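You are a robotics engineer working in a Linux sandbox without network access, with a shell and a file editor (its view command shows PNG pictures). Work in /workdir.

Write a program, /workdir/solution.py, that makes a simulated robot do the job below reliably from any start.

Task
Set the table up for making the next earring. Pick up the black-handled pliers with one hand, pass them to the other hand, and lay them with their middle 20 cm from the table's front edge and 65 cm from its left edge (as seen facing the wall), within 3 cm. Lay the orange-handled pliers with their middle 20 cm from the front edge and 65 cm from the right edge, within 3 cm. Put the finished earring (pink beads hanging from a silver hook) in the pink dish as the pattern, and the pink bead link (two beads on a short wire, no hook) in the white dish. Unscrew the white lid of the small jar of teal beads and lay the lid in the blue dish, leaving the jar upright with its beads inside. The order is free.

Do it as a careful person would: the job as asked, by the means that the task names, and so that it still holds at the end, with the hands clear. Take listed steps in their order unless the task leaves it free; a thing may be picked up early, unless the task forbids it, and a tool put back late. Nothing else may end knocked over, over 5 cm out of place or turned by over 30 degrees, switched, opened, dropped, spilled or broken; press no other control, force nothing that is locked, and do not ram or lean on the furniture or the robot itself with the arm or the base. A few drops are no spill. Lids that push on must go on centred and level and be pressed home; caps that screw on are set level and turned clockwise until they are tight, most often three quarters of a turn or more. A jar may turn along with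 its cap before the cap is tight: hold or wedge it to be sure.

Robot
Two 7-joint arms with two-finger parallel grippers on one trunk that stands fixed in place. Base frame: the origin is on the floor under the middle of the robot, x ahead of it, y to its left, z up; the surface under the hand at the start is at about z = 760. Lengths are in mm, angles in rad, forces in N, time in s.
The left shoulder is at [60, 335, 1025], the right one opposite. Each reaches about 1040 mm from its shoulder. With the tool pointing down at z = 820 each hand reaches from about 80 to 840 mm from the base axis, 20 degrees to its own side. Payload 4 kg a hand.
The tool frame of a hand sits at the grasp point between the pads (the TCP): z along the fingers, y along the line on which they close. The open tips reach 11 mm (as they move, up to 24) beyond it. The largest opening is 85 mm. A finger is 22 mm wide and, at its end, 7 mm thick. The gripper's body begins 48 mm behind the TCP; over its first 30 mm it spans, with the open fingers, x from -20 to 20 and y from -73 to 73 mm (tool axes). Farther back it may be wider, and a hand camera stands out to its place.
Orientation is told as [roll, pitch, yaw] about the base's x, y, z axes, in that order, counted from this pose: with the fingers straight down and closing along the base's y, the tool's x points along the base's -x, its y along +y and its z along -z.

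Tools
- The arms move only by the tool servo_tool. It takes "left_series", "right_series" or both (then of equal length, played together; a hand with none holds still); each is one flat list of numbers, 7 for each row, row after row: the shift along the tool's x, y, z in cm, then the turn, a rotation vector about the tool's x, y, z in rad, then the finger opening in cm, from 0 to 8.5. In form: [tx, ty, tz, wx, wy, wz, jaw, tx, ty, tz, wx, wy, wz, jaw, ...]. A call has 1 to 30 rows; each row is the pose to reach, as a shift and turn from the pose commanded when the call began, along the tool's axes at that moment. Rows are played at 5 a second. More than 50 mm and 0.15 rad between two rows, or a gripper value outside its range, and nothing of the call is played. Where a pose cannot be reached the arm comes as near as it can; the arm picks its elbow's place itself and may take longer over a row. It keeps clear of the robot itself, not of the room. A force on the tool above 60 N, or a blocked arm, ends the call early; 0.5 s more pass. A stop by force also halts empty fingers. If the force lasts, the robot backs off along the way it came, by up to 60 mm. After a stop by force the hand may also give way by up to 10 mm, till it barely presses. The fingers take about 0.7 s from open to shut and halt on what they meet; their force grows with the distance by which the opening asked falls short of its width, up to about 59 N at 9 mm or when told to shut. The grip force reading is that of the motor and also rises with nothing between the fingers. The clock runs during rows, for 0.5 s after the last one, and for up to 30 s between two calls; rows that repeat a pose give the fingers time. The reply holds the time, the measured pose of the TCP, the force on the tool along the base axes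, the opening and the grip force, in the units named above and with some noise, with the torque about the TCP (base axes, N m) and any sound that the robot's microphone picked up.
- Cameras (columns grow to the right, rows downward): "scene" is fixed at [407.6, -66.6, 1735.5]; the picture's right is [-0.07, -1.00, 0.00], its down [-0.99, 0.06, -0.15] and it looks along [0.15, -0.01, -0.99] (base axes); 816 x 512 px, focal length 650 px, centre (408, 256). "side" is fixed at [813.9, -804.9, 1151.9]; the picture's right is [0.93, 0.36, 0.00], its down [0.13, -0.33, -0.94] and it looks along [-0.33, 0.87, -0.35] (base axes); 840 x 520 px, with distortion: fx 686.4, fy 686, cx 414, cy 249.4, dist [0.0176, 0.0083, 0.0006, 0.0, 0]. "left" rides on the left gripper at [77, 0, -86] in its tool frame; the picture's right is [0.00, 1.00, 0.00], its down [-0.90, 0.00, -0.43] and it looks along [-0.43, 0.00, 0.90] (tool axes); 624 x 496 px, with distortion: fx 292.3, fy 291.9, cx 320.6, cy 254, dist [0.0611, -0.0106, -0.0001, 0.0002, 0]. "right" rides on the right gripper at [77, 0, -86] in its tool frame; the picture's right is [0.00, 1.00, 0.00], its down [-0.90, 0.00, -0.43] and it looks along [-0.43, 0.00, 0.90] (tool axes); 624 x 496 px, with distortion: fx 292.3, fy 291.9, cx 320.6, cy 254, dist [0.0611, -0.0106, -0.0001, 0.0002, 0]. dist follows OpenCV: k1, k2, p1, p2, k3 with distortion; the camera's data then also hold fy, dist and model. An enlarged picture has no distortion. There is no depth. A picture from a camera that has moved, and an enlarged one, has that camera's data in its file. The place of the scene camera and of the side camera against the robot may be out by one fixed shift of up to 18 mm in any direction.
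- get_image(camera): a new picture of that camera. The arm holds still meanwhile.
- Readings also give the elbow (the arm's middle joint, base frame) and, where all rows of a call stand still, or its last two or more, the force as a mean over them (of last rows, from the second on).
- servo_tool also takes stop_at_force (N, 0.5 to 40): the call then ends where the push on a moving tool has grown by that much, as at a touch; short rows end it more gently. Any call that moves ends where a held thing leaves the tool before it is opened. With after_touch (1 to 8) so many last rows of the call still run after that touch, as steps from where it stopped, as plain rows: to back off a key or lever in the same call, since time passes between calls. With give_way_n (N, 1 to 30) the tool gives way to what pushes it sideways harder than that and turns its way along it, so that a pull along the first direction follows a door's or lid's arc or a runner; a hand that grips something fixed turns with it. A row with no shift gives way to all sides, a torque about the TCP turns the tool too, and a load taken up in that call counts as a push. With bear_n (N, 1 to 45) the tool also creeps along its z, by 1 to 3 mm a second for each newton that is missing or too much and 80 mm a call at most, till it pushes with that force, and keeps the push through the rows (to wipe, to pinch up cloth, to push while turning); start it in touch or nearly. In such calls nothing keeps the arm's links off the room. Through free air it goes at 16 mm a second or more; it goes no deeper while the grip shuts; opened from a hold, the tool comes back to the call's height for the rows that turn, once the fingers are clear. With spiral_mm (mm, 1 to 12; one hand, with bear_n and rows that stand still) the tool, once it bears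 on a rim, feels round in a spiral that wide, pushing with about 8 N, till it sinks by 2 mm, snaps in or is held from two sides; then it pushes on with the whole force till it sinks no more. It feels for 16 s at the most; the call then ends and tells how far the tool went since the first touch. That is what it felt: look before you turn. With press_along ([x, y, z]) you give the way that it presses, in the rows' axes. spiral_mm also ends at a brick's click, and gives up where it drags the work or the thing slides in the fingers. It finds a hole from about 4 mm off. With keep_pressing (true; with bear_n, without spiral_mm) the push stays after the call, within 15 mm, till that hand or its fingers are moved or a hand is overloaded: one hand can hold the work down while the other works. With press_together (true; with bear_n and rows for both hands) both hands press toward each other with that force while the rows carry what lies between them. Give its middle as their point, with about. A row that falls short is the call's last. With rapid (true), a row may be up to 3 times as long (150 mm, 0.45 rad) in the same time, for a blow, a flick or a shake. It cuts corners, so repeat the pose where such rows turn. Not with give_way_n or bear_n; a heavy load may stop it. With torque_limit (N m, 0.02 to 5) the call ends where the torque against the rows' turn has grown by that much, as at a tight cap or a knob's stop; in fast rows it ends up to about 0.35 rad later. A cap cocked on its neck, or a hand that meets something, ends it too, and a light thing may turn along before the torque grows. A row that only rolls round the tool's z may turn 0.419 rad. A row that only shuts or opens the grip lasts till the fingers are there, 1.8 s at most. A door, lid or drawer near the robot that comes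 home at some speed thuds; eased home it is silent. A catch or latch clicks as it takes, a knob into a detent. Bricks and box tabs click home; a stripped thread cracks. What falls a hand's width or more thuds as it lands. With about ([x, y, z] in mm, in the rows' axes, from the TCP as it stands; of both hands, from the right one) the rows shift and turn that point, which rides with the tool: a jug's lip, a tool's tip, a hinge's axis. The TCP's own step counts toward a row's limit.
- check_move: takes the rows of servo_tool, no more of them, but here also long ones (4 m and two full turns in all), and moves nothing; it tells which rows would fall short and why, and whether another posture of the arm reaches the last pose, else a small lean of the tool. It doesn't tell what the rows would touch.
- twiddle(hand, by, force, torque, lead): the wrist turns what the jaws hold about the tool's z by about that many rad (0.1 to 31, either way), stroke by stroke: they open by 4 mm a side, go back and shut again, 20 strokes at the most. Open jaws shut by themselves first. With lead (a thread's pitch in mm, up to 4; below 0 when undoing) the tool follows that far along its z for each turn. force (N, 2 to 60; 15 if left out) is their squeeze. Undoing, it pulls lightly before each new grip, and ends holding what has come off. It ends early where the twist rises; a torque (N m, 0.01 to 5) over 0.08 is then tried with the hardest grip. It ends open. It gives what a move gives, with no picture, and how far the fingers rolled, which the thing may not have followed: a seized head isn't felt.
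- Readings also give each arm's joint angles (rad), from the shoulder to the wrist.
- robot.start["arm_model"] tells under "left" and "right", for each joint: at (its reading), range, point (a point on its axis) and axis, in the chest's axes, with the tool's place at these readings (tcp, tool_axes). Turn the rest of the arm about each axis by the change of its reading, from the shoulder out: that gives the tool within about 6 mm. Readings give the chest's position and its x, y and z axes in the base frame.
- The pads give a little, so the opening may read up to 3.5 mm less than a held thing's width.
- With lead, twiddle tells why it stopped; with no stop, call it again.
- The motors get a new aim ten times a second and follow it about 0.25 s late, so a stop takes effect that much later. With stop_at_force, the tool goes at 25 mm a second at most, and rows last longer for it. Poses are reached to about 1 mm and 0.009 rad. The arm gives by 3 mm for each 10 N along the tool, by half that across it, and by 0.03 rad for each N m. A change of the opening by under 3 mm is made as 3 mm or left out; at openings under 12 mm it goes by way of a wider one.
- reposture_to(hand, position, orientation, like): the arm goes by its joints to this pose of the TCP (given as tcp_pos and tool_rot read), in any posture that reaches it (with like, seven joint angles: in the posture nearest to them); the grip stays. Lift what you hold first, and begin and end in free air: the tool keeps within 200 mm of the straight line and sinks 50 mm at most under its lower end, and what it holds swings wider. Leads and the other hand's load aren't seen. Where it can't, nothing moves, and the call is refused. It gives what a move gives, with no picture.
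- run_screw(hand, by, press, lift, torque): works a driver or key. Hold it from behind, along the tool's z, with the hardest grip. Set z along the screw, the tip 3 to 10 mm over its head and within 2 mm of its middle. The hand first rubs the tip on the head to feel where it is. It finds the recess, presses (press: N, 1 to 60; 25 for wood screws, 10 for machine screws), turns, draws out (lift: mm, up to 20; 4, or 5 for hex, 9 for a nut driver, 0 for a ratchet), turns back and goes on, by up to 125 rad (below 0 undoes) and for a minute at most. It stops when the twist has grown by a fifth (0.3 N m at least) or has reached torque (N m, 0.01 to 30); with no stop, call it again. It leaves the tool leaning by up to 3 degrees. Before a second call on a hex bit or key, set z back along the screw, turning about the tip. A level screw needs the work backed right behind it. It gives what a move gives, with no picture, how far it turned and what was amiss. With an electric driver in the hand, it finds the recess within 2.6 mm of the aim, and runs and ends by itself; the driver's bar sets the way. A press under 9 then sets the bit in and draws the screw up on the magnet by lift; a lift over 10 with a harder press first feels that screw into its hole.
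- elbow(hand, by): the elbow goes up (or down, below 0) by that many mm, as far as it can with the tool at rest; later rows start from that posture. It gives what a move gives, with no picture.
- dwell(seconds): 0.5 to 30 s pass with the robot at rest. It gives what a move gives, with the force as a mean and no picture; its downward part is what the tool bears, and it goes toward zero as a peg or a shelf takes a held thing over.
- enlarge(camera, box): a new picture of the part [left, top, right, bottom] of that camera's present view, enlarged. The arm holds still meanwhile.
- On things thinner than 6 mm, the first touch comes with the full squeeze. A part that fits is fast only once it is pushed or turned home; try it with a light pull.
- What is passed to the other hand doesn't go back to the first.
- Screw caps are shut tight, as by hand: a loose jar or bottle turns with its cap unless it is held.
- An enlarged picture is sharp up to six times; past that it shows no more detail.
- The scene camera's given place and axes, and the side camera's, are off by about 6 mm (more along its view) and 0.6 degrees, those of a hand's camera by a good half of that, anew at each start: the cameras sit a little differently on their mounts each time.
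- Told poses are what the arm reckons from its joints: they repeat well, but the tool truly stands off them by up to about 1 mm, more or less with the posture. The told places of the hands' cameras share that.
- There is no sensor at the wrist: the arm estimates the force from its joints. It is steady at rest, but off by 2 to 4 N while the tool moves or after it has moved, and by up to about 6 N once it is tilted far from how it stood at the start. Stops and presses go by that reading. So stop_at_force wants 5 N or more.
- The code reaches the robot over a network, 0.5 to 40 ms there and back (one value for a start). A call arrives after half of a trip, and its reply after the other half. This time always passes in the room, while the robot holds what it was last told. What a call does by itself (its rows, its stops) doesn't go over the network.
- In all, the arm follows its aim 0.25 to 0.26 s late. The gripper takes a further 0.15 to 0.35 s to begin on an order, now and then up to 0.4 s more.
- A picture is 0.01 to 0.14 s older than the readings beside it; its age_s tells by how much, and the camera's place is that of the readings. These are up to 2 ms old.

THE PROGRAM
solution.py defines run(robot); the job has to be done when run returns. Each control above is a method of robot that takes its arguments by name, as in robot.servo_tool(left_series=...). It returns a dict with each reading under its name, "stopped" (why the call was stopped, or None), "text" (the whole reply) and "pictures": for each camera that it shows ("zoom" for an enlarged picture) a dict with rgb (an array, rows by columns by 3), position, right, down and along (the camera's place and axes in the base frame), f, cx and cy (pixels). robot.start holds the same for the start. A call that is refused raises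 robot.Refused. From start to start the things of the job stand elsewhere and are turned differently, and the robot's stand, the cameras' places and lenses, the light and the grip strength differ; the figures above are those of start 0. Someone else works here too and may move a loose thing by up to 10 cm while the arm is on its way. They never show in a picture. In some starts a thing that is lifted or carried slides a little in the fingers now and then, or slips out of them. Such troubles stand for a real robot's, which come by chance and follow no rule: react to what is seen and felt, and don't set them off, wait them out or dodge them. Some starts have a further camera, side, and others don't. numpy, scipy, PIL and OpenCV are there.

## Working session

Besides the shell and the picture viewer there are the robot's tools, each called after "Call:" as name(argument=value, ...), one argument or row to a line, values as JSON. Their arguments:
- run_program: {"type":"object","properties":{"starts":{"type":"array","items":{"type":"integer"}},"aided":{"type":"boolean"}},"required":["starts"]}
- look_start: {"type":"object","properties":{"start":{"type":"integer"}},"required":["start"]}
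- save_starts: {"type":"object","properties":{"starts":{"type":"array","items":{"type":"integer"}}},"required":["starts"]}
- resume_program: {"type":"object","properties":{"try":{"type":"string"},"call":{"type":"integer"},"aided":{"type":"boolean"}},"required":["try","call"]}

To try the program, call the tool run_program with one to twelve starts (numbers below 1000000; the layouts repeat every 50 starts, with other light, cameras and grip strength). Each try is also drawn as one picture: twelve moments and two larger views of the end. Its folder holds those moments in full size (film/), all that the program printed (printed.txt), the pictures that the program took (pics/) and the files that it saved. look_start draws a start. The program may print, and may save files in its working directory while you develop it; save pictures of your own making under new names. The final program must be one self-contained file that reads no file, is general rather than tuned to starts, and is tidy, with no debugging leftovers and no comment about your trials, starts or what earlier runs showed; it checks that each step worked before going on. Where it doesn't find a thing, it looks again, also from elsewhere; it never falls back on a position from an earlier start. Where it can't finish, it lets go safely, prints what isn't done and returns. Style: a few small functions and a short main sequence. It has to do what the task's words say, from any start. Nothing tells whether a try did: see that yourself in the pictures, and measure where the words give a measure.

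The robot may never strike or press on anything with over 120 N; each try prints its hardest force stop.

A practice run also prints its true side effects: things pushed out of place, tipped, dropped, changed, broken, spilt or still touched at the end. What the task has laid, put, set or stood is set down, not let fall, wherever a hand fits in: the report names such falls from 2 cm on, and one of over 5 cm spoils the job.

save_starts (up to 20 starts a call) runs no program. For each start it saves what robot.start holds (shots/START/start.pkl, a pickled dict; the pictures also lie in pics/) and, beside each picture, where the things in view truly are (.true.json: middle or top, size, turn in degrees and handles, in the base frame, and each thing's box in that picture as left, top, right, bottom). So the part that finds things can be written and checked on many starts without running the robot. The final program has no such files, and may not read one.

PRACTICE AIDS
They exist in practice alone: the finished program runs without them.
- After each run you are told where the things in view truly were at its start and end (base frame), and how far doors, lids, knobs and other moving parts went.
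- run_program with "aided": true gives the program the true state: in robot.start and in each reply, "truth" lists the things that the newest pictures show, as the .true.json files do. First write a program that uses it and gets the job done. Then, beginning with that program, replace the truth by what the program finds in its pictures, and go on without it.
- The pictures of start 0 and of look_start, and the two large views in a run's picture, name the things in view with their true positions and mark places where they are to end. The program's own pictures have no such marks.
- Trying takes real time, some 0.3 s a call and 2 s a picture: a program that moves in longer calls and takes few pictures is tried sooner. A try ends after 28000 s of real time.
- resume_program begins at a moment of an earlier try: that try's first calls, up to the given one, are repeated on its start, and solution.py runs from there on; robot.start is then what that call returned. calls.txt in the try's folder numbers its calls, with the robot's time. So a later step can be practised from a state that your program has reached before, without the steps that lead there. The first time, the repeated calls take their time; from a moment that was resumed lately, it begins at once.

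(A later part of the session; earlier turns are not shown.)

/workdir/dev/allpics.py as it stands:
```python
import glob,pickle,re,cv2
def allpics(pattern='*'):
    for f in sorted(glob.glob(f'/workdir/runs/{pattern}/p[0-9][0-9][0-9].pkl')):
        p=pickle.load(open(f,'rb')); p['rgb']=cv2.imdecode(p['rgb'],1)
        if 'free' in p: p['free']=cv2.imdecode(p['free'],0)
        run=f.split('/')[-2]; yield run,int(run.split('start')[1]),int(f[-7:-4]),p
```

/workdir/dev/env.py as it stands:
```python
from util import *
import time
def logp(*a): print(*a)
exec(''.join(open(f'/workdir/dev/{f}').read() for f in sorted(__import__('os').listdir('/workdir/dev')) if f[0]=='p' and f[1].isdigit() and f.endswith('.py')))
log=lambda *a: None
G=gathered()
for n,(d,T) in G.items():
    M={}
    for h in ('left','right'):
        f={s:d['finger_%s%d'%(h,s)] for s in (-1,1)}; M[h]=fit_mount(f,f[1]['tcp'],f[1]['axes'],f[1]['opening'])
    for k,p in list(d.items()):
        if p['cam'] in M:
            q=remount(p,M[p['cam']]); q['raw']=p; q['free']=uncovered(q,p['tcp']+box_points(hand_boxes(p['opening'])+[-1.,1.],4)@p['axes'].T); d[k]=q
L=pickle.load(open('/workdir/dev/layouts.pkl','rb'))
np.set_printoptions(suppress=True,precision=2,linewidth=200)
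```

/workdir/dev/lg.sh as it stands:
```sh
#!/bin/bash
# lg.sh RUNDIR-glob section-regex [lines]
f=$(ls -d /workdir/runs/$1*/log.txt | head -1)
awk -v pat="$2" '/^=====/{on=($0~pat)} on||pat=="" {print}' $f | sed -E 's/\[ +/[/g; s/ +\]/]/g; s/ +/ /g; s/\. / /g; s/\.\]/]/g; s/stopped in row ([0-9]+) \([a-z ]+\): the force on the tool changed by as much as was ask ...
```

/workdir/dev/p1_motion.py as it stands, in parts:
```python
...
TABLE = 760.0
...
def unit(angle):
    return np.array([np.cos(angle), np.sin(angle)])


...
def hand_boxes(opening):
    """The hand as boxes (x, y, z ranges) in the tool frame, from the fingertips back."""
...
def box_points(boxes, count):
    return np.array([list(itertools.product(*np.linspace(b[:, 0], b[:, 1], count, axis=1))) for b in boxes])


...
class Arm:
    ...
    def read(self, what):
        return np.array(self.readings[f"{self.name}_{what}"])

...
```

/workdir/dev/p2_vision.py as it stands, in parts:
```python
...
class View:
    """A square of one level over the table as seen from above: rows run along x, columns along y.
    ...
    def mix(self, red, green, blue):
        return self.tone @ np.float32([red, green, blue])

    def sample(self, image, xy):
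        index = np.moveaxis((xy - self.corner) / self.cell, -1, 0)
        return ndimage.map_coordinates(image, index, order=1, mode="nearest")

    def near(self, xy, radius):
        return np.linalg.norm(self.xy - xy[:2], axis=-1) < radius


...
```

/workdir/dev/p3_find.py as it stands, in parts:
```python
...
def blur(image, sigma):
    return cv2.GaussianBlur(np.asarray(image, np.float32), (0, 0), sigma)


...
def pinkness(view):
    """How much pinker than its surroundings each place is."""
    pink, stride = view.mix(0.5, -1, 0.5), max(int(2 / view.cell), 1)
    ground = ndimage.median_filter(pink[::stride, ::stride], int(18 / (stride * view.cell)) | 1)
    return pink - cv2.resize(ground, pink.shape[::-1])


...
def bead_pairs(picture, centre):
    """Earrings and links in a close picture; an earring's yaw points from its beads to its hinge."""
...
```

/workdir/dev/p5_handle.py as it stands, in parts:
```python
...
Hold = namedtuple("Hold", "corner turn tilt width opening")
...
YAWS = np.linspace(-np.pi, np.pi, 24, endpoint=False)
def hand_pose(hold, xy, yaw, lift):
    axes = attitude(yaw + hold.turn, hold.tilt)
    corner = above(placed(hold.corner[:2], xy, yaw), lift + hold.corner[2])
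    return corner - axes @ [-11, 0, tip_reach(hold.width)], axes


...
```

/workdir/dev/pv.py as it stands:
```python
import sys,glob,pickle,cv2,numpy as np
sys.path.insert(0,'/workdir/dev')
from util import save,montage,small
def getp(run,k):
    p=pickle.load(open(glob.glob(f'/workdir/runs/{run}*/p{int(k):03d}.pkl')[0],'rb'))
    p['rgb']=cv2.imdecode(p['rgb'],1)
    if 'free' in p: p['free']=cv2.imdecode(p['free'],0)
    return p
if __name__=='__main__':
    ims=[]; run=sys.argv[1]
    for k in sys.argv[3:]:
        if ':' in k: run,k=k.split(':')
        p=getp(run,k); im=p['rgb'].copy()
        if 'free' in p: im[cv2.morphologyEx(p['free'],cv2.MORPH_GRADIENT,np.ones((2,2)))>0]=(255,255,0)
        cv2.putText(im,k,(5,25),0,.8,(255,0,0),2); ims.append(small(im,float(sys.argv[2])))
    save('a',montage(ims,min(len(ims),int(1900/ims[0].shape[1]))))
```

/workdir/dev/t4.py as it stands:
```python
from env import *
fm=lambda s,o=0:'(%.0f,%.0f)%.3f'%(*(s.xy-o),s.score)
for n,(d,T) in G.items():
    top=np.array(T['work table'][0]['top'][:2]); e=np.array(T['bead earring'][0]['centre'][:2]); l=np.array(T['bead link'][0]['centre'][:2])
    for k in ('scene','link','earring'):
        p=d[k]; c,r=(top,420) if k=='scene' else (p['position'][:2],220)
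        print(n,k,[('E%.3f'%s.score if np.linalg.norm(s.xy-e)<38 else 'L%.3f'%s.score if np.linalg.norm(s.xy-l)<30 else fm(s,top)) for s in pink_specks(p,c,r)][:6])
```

```bash
cd /workdir; dev/lg.sh 010_start11 "unscrew" | grep -v "^pic" | cut -c1-150; python dev/t4.py 2>/dev/null | grep scene
```

```text
===== unscrew the lid and lay it in the blue dish
 32.4 left [456.9 59.7 870.6] [-1.4 -0.6 0.6] [-35 20 0] F [1.3 1.1 -0.5] T [-0.04 0.02 -0.13] jaw 85.2 0.1 
glance left [525 14] [('blue dish', [522.1, 3.6], 0.6)]
spot blue dish [([522.1, 3.6], 0, 0.6)]
 35.2 left [440.9 -71.1 870.2] [0.6 0.4 0.2] [-4 43 -0] F [3 -0.6 -1.5] T [0.1 0.22 0.01] jaw 85.2 0.1 
glance left [584 -82] [('blue dish', [522.0, 3.6], 0.62), ('white dish', [592.2, -216.9], 0.59)]
spot jar [([579.9, -91.0], 0, 0.69)]
plan 1.39 right [-4 0 2] [0 1.05 46 66] [579.9 -91] 105
 40.0 left [429.7 570 1040.8] [-0.3 0 0.8] [69 25 -0] F [1.3 -4.6 0.5] T [0.6 0.27 0.14] jaw 85.2 0.1 
 45.3 right [621.8 -327.6 883.5] [-0.3 -0.7 -0.7] [91 57 0] F [-1.4 0 0.1] T [-0.08 0.02 -0.27] jaw 85.2 0.0 
 46.5 right [639.5 -313.2 869.9] [-0.2 0.7 -0.1] [105 60 0] F [1.3 -1.7 1.1] T [-0.04 0.08 0.05] jaw 85.2 0.0 
glance right [580 -91] [('white dish', [594.5, -218.0], 0.71), ('blue dish', [524.8, 5.1], 0.43)]
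spot jar [([581.2, -89.8], 0, 0.56)]
plan 1.37 right [-4 0 2] [0 1.05 46 66] [581.2 -89.8] 105
 49.9 right [586.1 -106.9 867.1] [0.5 -0.4 -0.2] [105 60 0] F [-1.5 1.6 0.2] T [-0.11 -0.09 -0.25] jaw 66.3 0.1 
 54.4 right [585.8 -107 782] [0.2 -0.5 -0.3] [105 60 0] F [0.8 -0.6 3.7] T [-0.37 -0.08 0.13] jaw 66.3 0.2 
 56.6 right [585.8 -107.1 782.1] [0 -0.1 0.1] [105 60 0] F [0.3 -0.8 3.1] T [-0.33 -0.07 0.07] jaw 44.4 43.8 
 61.4 left [549.5 22.7 918.6] [-1.5 -0.1 -0.4] [-75 34 -0] F [2.5 1.5 -0.1] T [-0.04 0.31 -0.25] jaw 85.2 0.0 
lid [(array([-0.6, -1.5]), np.float32(0.5373969))]
 63.2 left [582.1 -86.6 870.1] [-0 -0.3 -0.1] [-106 34 -0] F [3 2.7 0.2] T [-0.3 0.28 -0.15] jaw 57.3 0.1 
 65.7 left [582.4 -86 835.4] [0.3 0.3 0.2] [-106 34 0] F [2.1 0.9 0.5] T [0.02 0.13 -0.12] jaw 57.3 0.1 
 67.4 left [582.6 -85.9 835.6] [0.2 0.1 0.2] [-106 34 0] F [2 1.3 0] T [-0.06 0.15 -0.1] jaw 44.4 55.2 
 69.7 left [578.4 -86.9 836.2] [1 0.4 0.6] [-43 35 0] F [3.8 0.7 1] T [0.19 0.29 -0.24] jaw 44.4 54.4 
 72.0 left [577.8 -86.4 840.2] [-0.6 0.5 -10] [-44 34 0] F [3.6 1.9 -1.2] T [0.05 0.24 -0.32] jaw 44.4 54.7 TOUCH 9 
 73.5 left [577.4 -88 839.6] [-0.4 -1.6 -0.6] [-43 35 -0] F [2.7 1.4 -0.6] T [-0.09 0.34 -0.41] jaw 57.3 0.1 
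 76.0 left [581.8 -86.5 835] [-0.3 -0.2 -0.2] [-107 34 0] F [3.2 0.7 1.7] T [0.19 0.25 -0.27] jaw 57.3 0.1 
 77.7 left [581.7 -86.4 835.2] [-0.1 0.1 0.2] [-106 34 -0] F [1.6 1.5 1.2] T [0.05 0.39 -0.26] jaw 44.1 48.4 
 80.0 left [578.1 -86.6 836.2] [1.6 1.2 1] [-43 34 -0] F [3.6 1.6 -0.6] T [-0.08 0.22 -0.35] jaw 44.1 48.7 
 82.4 left [577.4 -86.2 839.1] [-0.7 0.4 -11.1] [-43 34 0] F [5.5 1 -1] T [0.2 0.45 -0.32] jaw 44.1 49.0 TOUCH 9 
 83.9 left [576.7 -87.8 839.5] [-0.7 -1.6 0.4] [-43 34 -0] F [2 1.1 -0.4] T [-0.07 0.16 -0.23] jaw 56.7 0.1 
 86.5 left [582.5 -85.9 835.6] [0.4 0.4 0] [-107 34 -0] F [2.5 2.4 -0.1] T [-0.34 0.26 -0.22] jaw 56.7 0.0 
 88.7 left [581.1 -86.3 836.2] [-1.4 -0.4 0.6] [-107 34 -0] F [0.6 3.9 1.4] T [-0.2 0.4 -0.24] jaw 44.4 55.4 
 91.0 left [577.8 -86.3 836.2] [1.9 1.4 0] [-43 35 -0] F [1.7 1.1 0.7] T [0.15 0.33 -0.3] jaw 44.4 54.7 
 92.8 left [577.3 -86.8 840.5] [-0.5 -0.5 -9.7] [-43 34 0] F [-0.5 3.6 0.2] T [-0.09 0.06 -0.32] jaw 44.4 55.1 TOUCH 6 
 94.3 left [577.6 -87.4 839.6] [0.3 -0.6 -0.9] [-43 34 0] F [3.6 2.1 -0.3] T [-0.16 0.31 -0.52] jaw 57.3 0.1 
 96.8 left [580.8 -86.4 836.2] [-1.3 -0.1 0.2] [-107 35 0] F [4.2 1.1 0.8] T [0.06 0.37 -0.29] jaw 57.3 0.0 
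 99.0 left [581.1 -86.2 836.4] [0.3 0.2 0.2] [-107 35 -0] F [0.8 2.3 2.8] T [0.13 0.3 -0.18] jaw 43.5 43.9 
 101.5 left [577 -87 836.8] [1.1 0.6 0.4] [-44 35 1] F [3.4 0.9 0.8] T [0.16 0.09 -0.17] jaw 43.5 43.7 
 103.4 left [577 -86.8 840.5] [0 0.2 -10.3] [-44 34 1] F [1.2 -0.4 -1.6] T [0.28 -0.07 0.04] jaw 43.5 43.3 TOUCH 7 
 104.9 left [576.1 -87.9 840.4] [-0.9 -1.1 -0.1] [-44 35 0] F [2.6 -1.5 -2.6] T [0.13 0.02 -0.09] jaw 57.6 0.2 
 107.4 left [581.9 -86.6 835.8] [-0.2 -0.3 -0.6] [-106 34 -0] F [3.6 0.9 0.8] T [0.07 0.37 -0.2] jaw 57.6 0.0 
 109.6 left [581.2 -86.1 836.4] [-0.7 0.5 0.6] [-106 34 -1] F [1.3 2 1.3] T [0.08 0.43 -0.2] jaw 44.4 55.4 
 112.0 left [577.8 -86.8 837] [1.8 0.7 0.6] [-43 35 0] F [2.3 1.9 0.2] T [0.03 0.48 -0.31] jaw 44.4 54.9 
 114.7 left [577.2 -88.1 850.7] [-0.6 -1.3 -0.3] [-43 35 0] F [1.4 0.9 -1.8] T [-0.15 -0.01 -0.2] jaw 44.4 55.6 
 115.8 left [564.8 -75.8 895.4] [0.1 0.7 0] [-43 35 0] F [1.8 -0.8 -0.4] T [0.15 0.2 -0.1] jaw 44.4 54.8 
 117.4 left [536.6 30.6 894.5] [0.3 0.1 -0.9] [-43 35 0] F [4.1 -1.1 1.2] T [0.3 0.46 -0.24] jaw 44.4 55.5 
plan 1.52 left [-2 0 2] [0 0.6 45 57] [524.8 5.1] -75
 119.0 right [583.1 -105 794.7] [0.1 -0.2 0] [106 61 0] F [-1.6 1 2.4] T [-0.3 -0.07 -0.27] jaw 58.5 0.0 
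 120.3 right [583.1 -104.9 870.3] [0 0.1 0.3] [106 61 0] F [-0.4 0.8 0.9] T [-0.02 -0.05 -0.2] jaw 58.5 0.0 
 126.8 right [442.4 -440 1026.1] [-0.4 -0.4 0.2] [-55 28 1] F [-0.1 2 0.2] T [-0.38 0.07 -0.14] jaw 85.2 0.1 
 128.0 right [429.9 -469.5 1039.8] [-0.1 0.5 -0.2] [-68 25 -1] F [-0.7 0.4 -0.6] T [-0.21 0.08 0.13] jaw 85.2 0.1 
 129.8 left [494.3 120.2 884.8] [0.2 0.5 -0.2] [-75 34 -0] F [3.4 0 1.7] T [0.21 0.36 -0.28] jaw 44.4 55.1 
glance left [525 5] [('blue dish', [521.4, 4.1], 0.62)]
spot blue dish [([521.4, 4.1], 0, 0.62)]
plan 1.43 left [-2 0 2] [0 0.6 45 57] [521.4 4.1] -90
 131.7 left [521.6 9 885.5] [0.2 -0.3 -0.7] [-90 34 -0] F [4 1.4 -0.6] T [-0.17 0.45 -0.34] jaw 44.4 55.4 
 132.6 left [521.7 9.3 841.6] [0.3 0 0.4] [-90 34 -0] F [2.5 1.5 1.8] T [0.05 0.11 -0.2] jaw 44.4 55.4 
 136.5 left [521.5 8.8 795.8] [0.1 -0.5 0.3] [-90 34 -0] F [2.6 1.9 1.9] T [0.04 0.21 -0.26] jaw 44.4 54.9 
 138.0 left [521.5 8.8 795.8] [0 0 0] [-90 34 -0] F [2.4 1.8 2.1] T [0.02 0.22 -0.26] jaw 50.1 0.1 
 139.3 left [521.2 9.2 880.6] [-0.3 0.4 -0.2] [-90 34 0] F [3.6 1.2 1.6] T [0.05 0.35 -0.3] jaw 50.1 0.2 
 141.7 left [455.3 51.3 869.9] [-0 -0.1 -0.1] [-36 20 0] F [4.5 0.1 -0.3] T [0.11 0.6 -0.3] jaw 85.2 0.0 
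glance left [521 4] [('blue dish', [520.6, 4.0], 0.63)]
spot blue dish [([520.6, 4.0], 0, 0.63)]
lid in dish [(array([0.6, 1.4]), np.float32(0.7249553))]
 145.8 left [430.7 570.7 1040] [0.7 0.7 0] [68 25 0] F [-1 -2.9 -1.1] T [0.52 -0.16 -0.07] jaw 85.2 0.0 
1 scene ['L0.087', 'E0.083', '(138,290)0.061', '(224,328)0.054', '(156,339)0.050', '(45,211)0.048']
2 scene ['(214,284)0.090', '(225,295)0.081', '(233,343)0.077', '(234,311)0.071', '(239,327)0.069', 'L0.069']
5 scene ['(212,284)0.091', 'E0.091', '(196,274)0.086', '(227,317)0.081', '(149,350)0.080', '(189,359)0.075']
7 scene ['(214,269)0.123', '(221,320)0.095', '(151,332)0.077', 'E0.073', 'L0.068', '(223,286)0.065']
11 scene ['(143,329)0.100', 'L0.099', 'E0.097', '(148,297)0.092', '(28,238)0.047', '(29,224)0.046']
16 scene ['E0.109', 'L0.084', '(225,274)0.077', '(231,324)0.066', '(30,228)0.047', '(49,215)0.046']
19 scene ['L0.108', 'E0.103', '(81,-336)0.036', '(142,-113)0.035', '(148,-339)0.032']
23 scene ['L0.090', 'E0.085', '(197,279)0.078', '(186,269)0.065', '(210,311)0.065', '(206,296)0.055']
```

View /workdir/runs/010_start11/film.png

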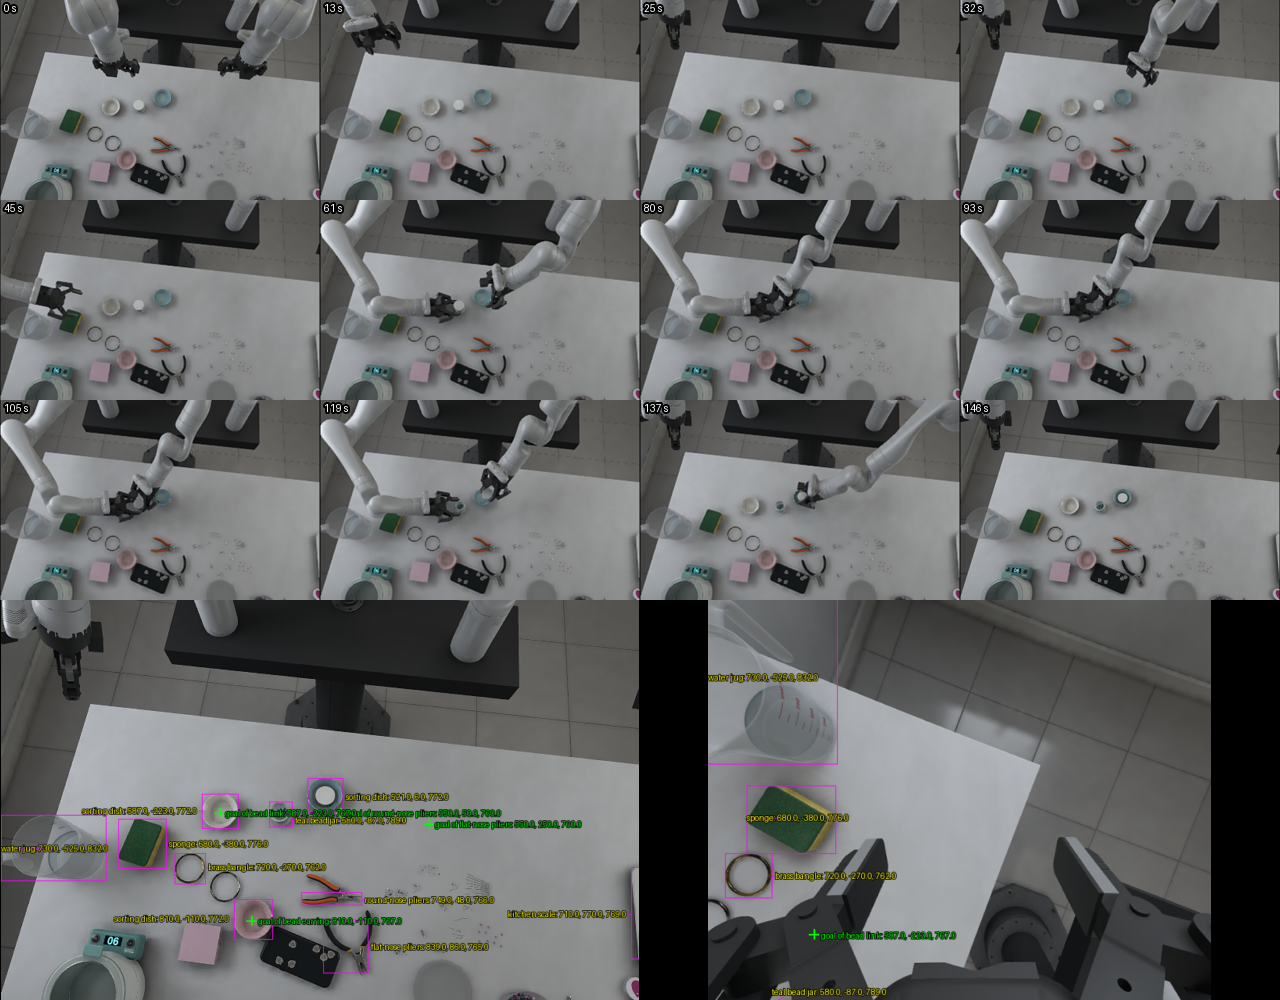

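```bash
cd /workdir; python dev/t4.py 2>/dev/null | grep -v scene; for s in 2 7; do dev/lg.sh 010_start$s "unscrew" | grep -E "^(plan|TROUBLE|check|repost|lid|spot jar)" | cut -c1-170 | uniq | head -32; echo; done
```

```text
1 link ['L0.140', '(32,247)0.061', '(150,268)0.060', '(25,259)0.057', '(49,258)0.057', '(26,212)0.055']
1 earring ['E0.119', 'L0.053']
2 link ['L0.139', '(176,258)0.128', '(29,259)0.057', '(15,215)0.057', '(155,269)0.053', '(53,258)0.052']
2 earring ['E0.139']
5 link ['L0.142', '(29,260)0.063', '(52,258)0.061', '(46,230)0.061', '(29,226)0.060', '(14,216)0.059']
5 earring ['E0.136']
7 link ['L0.128', '(165,266)0.089', '(153,271)0.063', '(51,261)0.061', '(28,229)0.057', '(44,233)0.057']
7 earring ['E0.129', '(136,294)0.092', '(136,323)0.067', '(172,261)0.052', 'L0.050', '(207,266)0.042']
11 link ['E0.154', 'L0.139', '(153,268)0.070', '(28,226)0.064', '(16,232)0.063', '(27,260)0.063']
11 earring ['L0.149', 'E0.137', '(51,258)0.095', '(46,244)0.076', '(44,229)0.076', '(13,215)0.075']
16 link ['L0.131', '(162,263)0.060', '(25,259)0.058', '(26,225)0.058', '(11,215)0.057', '(14,231)0.054']
16 earring ['E0.150']
19 link ['L0.130', '(167,259)0.101', '(28,261)0.057', '(28,228)0.054', '(52,260)0.052', '(153,269)0.051']
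19 earring ['E0.134', 'L0.134']
23 link ['L0.140', '(170,261)0.132', '(53,261)0.061', '(46,233)0.059', '(29,262)0.058', '(30,229)0.056']
23 earring ['E0.150']
spot jar [([478.0, -187.8], 0, 0.72)]
plan 0.43 left [-4 0 2] [0 1.05 46 66] [478 -187.8] -15
check left left hand would fall short: row 18, 19 (row 18: the arm would meet the robot's body; short by 7.0 mm and 0.017 rad; another posture of the arm reaches the last
check left left hand would fall short: row 12, 13, 14, 15, 16, 17, 18, 19, 20, 21 (row 12: joint 6, 7 at its end (1 is at the shoulder); short by 10.0 mm and 0.07 rad; an
check left left hand would fall short: row 12 (row 12: the arm would meet the robot's body; short by 5.0 mm and 0.0 rad; another posture of the arm reaches the last pose)
check left left hand would fall short: row 12, 13, 14, 15, 16, 17, 18, 19, 20, 21 (row 12: joint 6, 7 at its end (1 is at the shoulder); short by 14.0 mm and 0.157 rad; a
check left left hand would fall short: row 9, 10, 11, 12, 13, 14, 15, 16, 17, 18, 19, 20 (row 9: joint 6, 7 at its end (1 is at the shoulder); short by 25.0 mm and 0.384 
check left left hand would fall short: row 6, 7, 8, 9, 10, 11, 14, 15, 16, 17, 18, 19, 20 (row 6: joint 6, 7 at its end (1 is at the shoulder); short by 33.0 mm and 0.506
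reposture left [1.45 0.83 -0.41 2.03 -1.56 -1.33 0.36]
TROUBLE it found no way there; nothing moved
spot jar [([478.2, -188.5], 0, 0.74)]
plan 0.44 left [-4 0 2] [0 1.05 46 66] [478.2 -188.5] -90
spot jar [([481.5, -196.5], 0, 0.68)]
plan 0.24 left [-4 0 2] [0 1.05 46 66] [481.5 -196.5] -90
lid [(array([-0.7, 7.9]), np.float32(0.6089449))]
plan 1.37 right [-2 0 2] [0 0.6 45 57] [525.6 76.9] 30
plan 1.38 right [-2 0 2] [0 0.6 45 57] [523.1 77.7] 45
lid in dish [(array([0.4, 0.4]), np.float32(0.73605806))]

spot jar [([478.5, -89.4], 0, 0.68)]
plan 0.38 left [-4 0 2] [0 1.05 46 66] [478.5 -89.4] -90
check left left hand would fall short: row 4, 5, 6, 7, 8, 9, 10, 11 (row 4: joint 4 at its end (1 is at the shoulder); short by 10.0 mm and 0.052 rad; another posture of 
check left left hand would fall short: row 9, 10, 11, 12, 13, 14, 15, 16, 17, 18, 19, 20, 21 (row 9: joint 6 at its end (1 is at the shoulder); short by 4.0 mm and 0.07 r
spot jar []
check left left hand would fall short: row 5, 6, 7, 8, 9, 10, 11 (row 5: joint 4 at its end (1 is at the shoulder); short by 10.0 mm and 0.052 rad; another posture of the
check left left hand would fall short: row 7, 8, 9, 10, 11, 12, 13, 14, 15, 16, 17, 18, 19 (row 7: joint 6 at its end (1 is at the shoulder); short by 5.0 mm and 0.105 ra
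spot jar [([479.0, -88.9], 0, 0.69)]
plan 0.98 left [-4 0 2] [0 1.05 46 66] [479 -88.9] -90
check left left hand would fall short: row 4, 5, 6, 7, 8, 9, 10, 11 (row 4: joint 4 at its end (1 is at the shoulder); short by 10.0 mm and 0.052 rad; another posture of 
check left left hand would fall short: row 9, 10, 11, 12, 13, 14, 15, 16, 17, 18, 19, 20, 21 (row 9: joint 6 at its end (1 is at the shoulder); short by 3.0 mm and 0.052 
spot jar []
check left left hand would fall short: row 5, 6, 7, 8, 9, 10, 11 (row 5: joint 4 at its end (1 is at the shoulder); short by 9.0 mm and 0.052 rad; another posture of the 
check left left hand would fall short: row 7, 8, 9, 10, 11, 12, 13, 14, 15, 16, 17, 18, 19 (row 7: joint 6 at its end (1 is at the shoulder); short by 5.0 mm and 0.105 ra
spot jar [([479.5, -89.2], 0, 0.7)]
plan 1.57 left [-4 0 2] [0 1.05 46 66] [479.5 -89.2] -90
check left left hand would fall short: row 4, 5, 6, 7, 8, 9, 10, 11 (row 4: joint 4 at its end (1 is at the shoulder); short by 10.0 mm and 0.052 rad; another posture of 
check left left hand would fall short: row 9, 10, 11, 12, 13, 14, 15, 16, 17, 18, 19, 20, 21 (row 9: joint 6 at its end (1 is at the shoulder); short by 4.0 mm and 0.07 r
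spot jar []
check left left hand would fall short: row 5, 6, 7, 8, 9, 10, 11 (row 5: joint 4 at its end (1 is at the shoulder); short by 10.0 mm and 0.052 rad; another posture of the
check left left hand would fall short: row 7, 8, 9, 10, 11, 12, 13, 14, 15, 16, 17, 18, 19 (row 7: joint 6 at its end (1 is at the shoulder); short by 5.0 mm and 0.105 ra
spot jar [([479.0, -88.9], 0, 0.69)]
plan 2.18 left [-4 0 2] [0 1.05 46 66] [479 -88.9] -90
check left left hand would fall short: row 4, 5, 6, 7, 8, 9, 10, 11 (row 4: joint 4 at its end (1 is at the shoulder); short by 10.0 mm and 0.052 rad; another posture of 
check left left hand would fall short: row 10, 11, 12, 13, 14, 15, 16, 17, 18, 19, 20, 21 (row 10: joint 6 at its end (1 is at the shoulder); short by 12.0 mm and 0.262 r
spot jar []
check left left hand would fall short: row 5, 6, 7, 8, 9, 10, 11 (row 5: joint 4 at its end (1 is at the shoulder); short by 9.0 mm and 0.052 rad; another posture of the 
check left left hand would fall short: row 7, 8, 9, 10, 11, 12, 13, 14, 15, 16, 17, 18, 19 (row 7: joint 6 at its end (1 is at the shoulder); short by 5.0 mm and 0.105 ra
spot jar [([478.5, -89.4], 0, 0.67)]
plan 2.77 left [-4 0 2] [0 1.05 46 66] [478.5 -89.4] -90
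check left left hand would fall short: row 4, 5, 6, 7, 8, 9, 10, 11 (row 4: joint 4 at its end (1 is at the shoulder); short by 10.0 mm and 0.052 rad; another posture of 
check left left hand would fall short: row 10, 11, 12, 13, 14, 15, 16, 17, 18, 19, 20, 21 (row 10: joint 6 at its end (1 is at the shoulder); short by 15.0 mm and 0.279 r
```

```bash
cd /workdir; cat > /tmp/t11.py <<'E'
import sys; sys.path.insert(0,'/workdir/dev')
from env import *
from allpics import allpics
TT={5:(650,100),2:(650,50),7:(650,150),11:(750,150)}
for run,n,k,p in allpics('009*'):
    if p['f']<700 or k<10: continue
    ray=p['along']+p['right']*(p['rgb'].shape[1]/2-p['cx'])/p['f']+p['down']*(p['rgb'].shape[0]/2-p['cy'])/p['f']
    c=(p['position']+ray*(763-p['position'][2])/ray[2])[:2]
    for name,s in bead_pairs(p,c):
        view=View(p,s.xy,20,0.2,2.8); light=view.mix(.33,.33,.33)
        wire = np.clip(blur(np.abs(blur(light, 0.8) - blur(light, 4)), 3) / 0.05 - 0.3, 0, 1)
        ring=view.near(s.xy,16)&~view.near(s.xy,8)&view.valid
        chroma=blur(view.tone-view.tone.mean(2,keepdims=True),2)[ring]
        print(run[4:],k,name,(s.xy-TT[n]).round(),'%.2f busy %.2f chroma %.2f'%(s.score,(wire[ring]>.3).mean(),(np.abs(chroma-np.median(chroma,0)).max(1)>.06).mean()))
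E
python /tmp/t11.py
```

```text
start11 12 link [45. 94.] 0.02 busy 0.02 chroma 0.00
start11 13 earring [85. 39.] 1.00 busy 0.14 chroma 0.00
start11 15 earring [85. 40.] 1.00 busy 0.13 chroma 0.00
start11 17 earring [86. 41.] 0.91 busy 0.13 chroma 0.00
start11 21 link [44. 94.] 0.02 busy 0.02 chroma 0.00
start11 24 link [44. 94.] 0.02 busy 0.03 chroma 0.00
start11 26 link [44. 94.] 0.03 busy 0.03 chroma 0.00
start11 29 link [45. 94.] 0.02 busy 0.02 chroma 0.00
start11 31 earring [168. 293.] 0.56 busy 0.68 chroma 0.58
start11 31 link [174. 258.] 0.49 busy 0.23 chroma 0.07
start11 35 earring [   9. -302.] 0.67 busy 0.31 chroma 0.09
start11 43 earring [  10. -300.] 0.95 busy 0.30 chroma 0.08
start11 45 earring [  10. -300.] 0.64 busy 0.30 chroma 0.06
start2 12 link [47. 95.] 0.02 busy 0.02 chroma 0.00
start2 14 earring [235. -96.] 0.89 busy 0.13 chroma 0.00
start2 16 earring [231. -93.] 1.00 busy 0.16 chroma 0.00
start2 18 earring [231. -92.] 0.92 busy 0.21 chroma 0.00
start2 22 earring [-138. -358.] 0.86 busy 0.12 chroma 0.00
start2 24 link [43. 97.] 0.02 busy 0.02 chroma 0.00
start2 26 link [43. 97.] 0.02 busy 0.02 chroma 0.00
start2 30 link [ -20. -110.] 0.01 busy 0.02 chroma 0.00
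start5 12 earring [-144.   -4.] 0.90 busy 0.15 chroma 0.00
start5 14 earring [-145.   -3.] 0.93 busy 0.14 chroma 0.00
start7 12 earring [246. 121.] 0.88 busy 0.13 chroma 0.00
start7 14 earring [247. 121.] 0.96 busy 0.13 chroma 0.00
start7 16 earring [246. 121.] 0.89 busy 0.13 chroma 0.00
start7 18 earring [246. 121.] 0.94 busy 0.13 chroma 0.00
start7 20 earring [246. 121.] 0.90 busy 0.13 chroma 0.00
start7 22 earring [247. 121.] 0.95 busy 0.13 chroma 0.00
start7 24 earring [246. 121.] 0.90 busy 0.13 chroma 0.00
start7 26 earring [246. 121.] 0.93 busy 0.13 chroma 0.00
start7 29 earring [246. 121.] 0.90 busy 0.13 chroma 0.00
start7 31 link [44. 97.] 0.02 busy 0.02 chroma 0.00
start7 33 link [44. 96.] 0.02 busy 0.02 chroma 0.00
start7 37 link [-213. -332.] 0.01 busy 0.02 chroma 0.00
```

```bash
cd /workdir; cat > /tmp/t11.py <<'E'
import sys; sys.path.insert(0,'/workdir/dev')
from env import *
from allpics import allpics
TT={5:(650,100),2:(650,50),7:(650,150),11:(750,150)}
ims=[]
for run,n,k,p in allpics('009*'):
    if p['f']<700 or k<10 or (n==7 and 14<k<30) or (n==11 and 21<k<30): continue
    ray=p['along']+p['right']*(p['rgb'].shape[1]/2-p['cx'])/p['f']+p['down']*(p['rgb'].shape[0]/2-p['cy'])/p['f']
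    c=(p['position']+ray*(763-p['position'][2])/ray[2])[:2]
    for name,s in bead_pairs(p,c):
        view=View(p,s.xy,24,0.2,2.8); light=view.mix(.33,.33,.33)
        pink = blur(pinkness(view), 2)
        beads = ndimage.binary_closing(ndimage.binary_opening(pink > 0.09, iterations=3), iterations=5)
        lab,_=ndimage.label(beads); m=lab==lab[120,120] if lab[120,120] else lab==lab[115:126,115:126].max()
        w,l=np.sqrt(np.linalg.eigvalsh(np.cov(view.xy[m].T)))
        wire = np.clip(blur(np.abs(blur(light, 0.8) - blur(light, 4)), 3) / 0.05 - 0.3, 0, 1)
        loops=[view.sample(wire,s.xy+d*unit(s.yaw)+1.2*unit(YAWS).T).mean() for d in (7.8,-7.8)]
        ring=view.near(s.xy,24)&~view.near(s.xy,8)&view.valid
        ch=blur(view.tone-view.tone.mean(2,keepdims=True),3); dev=np.abs(ch-blur(ch,15)).max(2)
        print(run[4:],k,name,(s.xy-TT[n]).round(),'%.2f w %.2f l %.2f pink %.2f loops %.2f %.2f other %.2f'%(s.score,w,l,pink[m].mean(),*loops,(dev[ring]>.04).mean()))
E
python /tmp/t11.py; cd dev; python pv.py 009_start11 0.8 31
```

```text
start11 12 link [45. 94.] 0.02 w 1.23 l 3.20 pink 0.20 loops 1.00 0.91 other 0.00
start11 13 earring [85. 39.] 1.00 w 1.36 l 3.08 pink 0.19 loops 1.00 1.00 other 0.00
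start11 15 earring [85. 40.] 1.00 w 1.21 l 3.13 pink 0.18 loops 1.00 1.00 other 0.00
start11 17 earring [86. 41.] 0.91 w 1.30 l 3.02 pink 0.19 loops 1.00 1.00 other 0.00
start11 21 link [44. 94.] 0.02 w 1.23 l 3.20 pink 0.20 loops 1.00 0.92 other 0.00
start11 31 earring [168. 293.] 0.56 w 6.02 l 7.25 pink 0.24 loops 0.98 0.82 other 0.47
start11 31 link [174. 258.] 0.49 w 1.28 l 3.80 pink 0.12 loops 0.08 0.01 other 0.10
start11 35 earring [   9. -302.] 0.67 w 1.59 l 3.21 pink 0.18 loops 1.00 1.00 other 0.02
start11 43 earring [  10. -300.] 0.95 w 1.22 l 3.19 pink 0.18 loops 1.00 0.95 other 0.01
start11 45 earring [  10. -300.] 0.64 w 1.31 l 3.23 pink 0.18 loops 0.91 0.89 other 0.01
start2 12 link [47. 95.] 0.02 w 1.27 l 3.17 pink 0.19 loops 0.99 0.80 other 0.00
start2 14 earring [235. -96.] 0.89 w 1.34 l 3.22 pink 0.19 loops 0.99 1.00 other 0.00
start2 16 earring [231. -93.] 1.00 w 1.24 l 3.35 pink 0.19 loops 1.00 1.00 other 0.00
start2 18 earring [231. -92.] 0.92 w 1.30 l 3.77 pink 0.18 loops 0.97 1.00 other 0.00
start2 22 earring [-138. -358.] 0.86 w 1.17 l 3.20 pink 0.16 loops 1.00 1.00 other 0.00
start2 24 link [43. 97.] 0.02 w 1.24 l 3.18 pink 0.19 loops 1.00 0.90 other 0.00
start2 26 link [43. 97.] 0.02 w 1.27 l 3.20 pink 0.19 loops 0.98 0.83 other 0.00
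start2 30 link [ -20. -110.] 0.01 w 1.26 l 3.27 pink 0.20 loops 0.48 0.82 other 0.00
start5 12 earring [-144.   -4.] 0.90 w 1.21 l 3.31 pink 0.20 loops 1.00 1.00 other 0.00
start5 14 earring [-145.   -3.] 0.93 w 1.21 l 3.24 pink 0.20 loops 1.00 0.99 other 0.00
start7 12 earring [246. 121.] 0.88 w 1.29 l 3.06 pink 0.18 loops 1.00 1.00 other 0.00
start7 14 earring [247. 121.] 0.96 w 1.29 l 2.97 pink 0.18 loops 1.00 1.00 other 0.00
start7 31 link [44. 97.] 0.02 w 1.23 l 3.17 pink 0.20 loops 1.00 0.86 other 0.00
start7 33 link [44. 96.] 0.02 w 1.25 l 3.19 pink 0.19 loops 1.00 0.95 other 0.00
start7 37 link [-213. -332.] 0.01 w 1.25 l 3.26 pink 0.20 loops 0.68 0.98 other 0.00
```

```bash
cd /workdir; cat > /tmp/t12.py <<'E'
from scipy.spatial import cKDTree
exec(''.join(open(f'/workdir/dev/{f}').read() for f in 'p1_motion.py p2_vision.py p3_find.py p4_bench.py p5_handle.py p6_steps.py'.split()))
def dist(pa,oa,pb,ob):
    A=pa[0]+box_points(hand_boxes(oa),9)@pa[1].T; best=(1e9,)
    B=hand_boxes(ob)
    q=(A-pb[0])@pb[1]
    for j,b in enumerate(B):
        d=np.linalg.norm(np.maximum(np.maximum(b[:,0]-q,q-b[:,1]),0),axis=-1).min(1)
        best=min(best,(round(float(d.min()),1),int(d.argmin()),j))
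    return best
for ht,hz in ((1.05,2),(1.05,9),(1.05,14),(0.95,2),(0.9,2),(0.95,8),(1.15,12),(1.2,16)):
    H=Hold((-4,0,hz),0,ht,46.,66.); pa=hand_pose(H,np.zeros(2),0.,0.)
    low=(pa[0]+box_points(hand_boxes(46),3)@pa[1].T)[...,2].min(1)-TABLE
    print(ht,hz,'low',low[[0,2,3,4,5,12,13]].round(),end=' | ')
    for lt in (.6,.7):
        Ld=Hold((-2,0,2),0,lt,45.,57.)
        for tr in (0,.4,.55):
            pb=hand_pose(Ld,np.zeros(2),np.pi+tr,49.)
            print(lt,tr,min(dist(pa,45,pb,57),dist(pb,57,pa,45)),end=' ')
    print()
E
python /tmp/t12.py
```

```text
1.05 2 low [ 2. 18. 15. 24. 31. 26. 18.] | 0.6 0 (18.9, 0, 9) 0.6 0.4 (11.3, 0, 9) 0.6 0.55 (8.5, 0, 9) 0.7 0 (20.8, 3, 6) 0.7 0.4 (12.1, 0, 9) 0.7 0.55 (8.9, 0, 9) 
1.05 9 low [ 9. 25. 22. 31. 38. 33. 25.] | 0.6 0 (13.3, 0, 9) 0.6 0.4 (5.7, 0, 9) 0.6 0.55 (3.1, 9, 0) 0.7 0 (15.5, 0, 9) 0.7 0.4 (6.9, 9, 0) 0.7 0.55 (3.9, 0, 9) 
1.05 14 low [14. 30. 27. 36. 43. 38. 30.] | 0.6 0 (10.4, 0, 9) 0.6 0.4 (1.6, 0, 9) 0.6 0.55 (0.0, 0, 9) 0.7 0 (12.5, 0, 9) 0.7 0.4 (3.2, 0, 9) 0.7 0.55 (0.5, 0, 9) 
0.95 2 low [ 2. 22. 19. 30. 35. 34. 29.] | 0.6 0 (14.6, 0, 9) 0.6 0.4 (7.0, 0, 9) 0.6 0.55 (4.1, 0, 9) 0.7 0 (16.4, 0, 9) 0.7 0.4 (7.5, 0, 9) 0.7 0.55 (4.3, 9, 0) 
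0.9 2 low [ 2. 23. 21. 33. 38. 38. 35.] | 0.6 0 (12.3, 0, 9) 0.6 0.4 (4.4, 0, 9) 0.6 0.55 (2.0, 0, 9) 0.7 0 (14.3, 0, 9) 0.7 0.4 (5.4, 0, 9) 0.7 0.55 (2.0, 0, 9) 
0.95 8 low [ 8. 28. 25. 36. 41. 40. 35.] | 0.6 0 (9.7, 0, 9) 0.6 0.4 (2.2, 0, 9) 0.6 0.55 (0.0, 0, 9) 0.7 0 (11.8, 0, 9) 0.7 0.4 (3.2, 9, 0) 0.7 0.55 (0.2, 9, 0) 
1.15 12 low [12. 25. 21. 29. 36. 27. 16.] | 0.6 0 (16.4, 0, 9) 0.6 0.4 (7.8, 0, 9) 0.6 0.55 (5.3, 0, 9) 0.7 0 (18.2, 0, 6) 0.7 0.4 (9.4, 0, 9) 0.7 0.55 (6.6, 0, 9) 
1.2 16 low [16. 27. 23. 30. 37. 27. 15.] | 0.6 0 (15.0, 0, 6) 0.6 0.4 (6.9, 9, 0) 0.6 0.55 (4.6, 9, 0) 0.7 0 (14.9, 0, 6) 0.7 0.4 (8.9, 9, 0) 0.7 0.55 (6.2, 0, 9) 
```

```bash
cd /workdir; python - <<'E'
s=open('/tmp/t12.py').read().split('for ht,hz')[0]
exec(s)
for ht,hx,hz in ((1.05,-4,2),(0.95,-4,2),(0.95,-7,2),(0.95,-6,4),(1.0,-6,6),(1.0,-8,6)):
    H=Hold((hx,0,hz),0,ht,46.,66.); pa=hand_pose(H,np.zeros(2),0.,0.)
    low=(pa[0]+box_points(hand_boxes(46),3)@pa[1].T)[...,2].min(1)-TABLE
    print(ht,hx,hz,'low',low[[0,2,3,4,5,12,13]].round(),end=' | ')
    for lt,lz in ((.5,2),(.55,2),(.6,2),(.6,3.5)):
        Ld=Hold((-2,0,lz),0,lt,45.,57.)
        for tr in (.5,):
            pb=hand_pose(Ld,np.zeros(2),np.pi+tr,49.)
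            print(lt,lz,min(dist(pa,45,pb,57),dist(pb,57,pa,45)),end=' ')
    print()
E
```

```text
1.05 -4 2 low [ 2. 18. 15. 24. 31. 26. 18.] | 0.5 2 (8.8, 0, 9) 0.55 2 (9.1, 9, 0) 0.6 2 (9.4, 0, 9) 0.6 3.5 (10.6, 0, 9) 
0.95 -4 2 low [ 2. 22. 19. 30. 35. 34. 29.] | 0.5 2 (3.7, 0, 9) 0.55 2 (4.7, 0, 9) 0.6 2 (5.1, 0, 9) 0.6 3.5 (6.3, 0, 9) 
0.95 -7 2 low [ 2. 22. 19. 30. 35. 34. 29.] | 0.5 2 (5.4, 0, 9) 0.55 2 (6.5, 0, 9) 0.6 2 (6.9, 0, 9) 0.6 3.5 (8.1, 0, 9) 
0.95 -6 4 low [ 4. 24. 21. 32. 37. 36. 31.] | 0.5 2 (3.2, 0, 9) 0.55 2 (4.3, 0, 9) 0.6 2 (4.7, 9, 0) 0.6 3.5 (5.9, 0, 9) 
1.0 -6 6 low [ 6. 24. 21. 31. 37. 34. 27.] | 0.5 2 (4.2, 0, 9) 0.55 2 (4.8, 9, 0) 0.6 2 (5.3, 0, 9) 0.6 3.5 (6.5, 0, 9) 
1.0 -8 6 low [ 6. 24. 21. 31. 37. 34. 27.] | 0.5 2 (5.3, 0, 9) 0.55 2 (6.0, 0, 9) 0.6 2 (6.5, 0, 9) 0.6 3.5 (7.7, 9, 0) 
```

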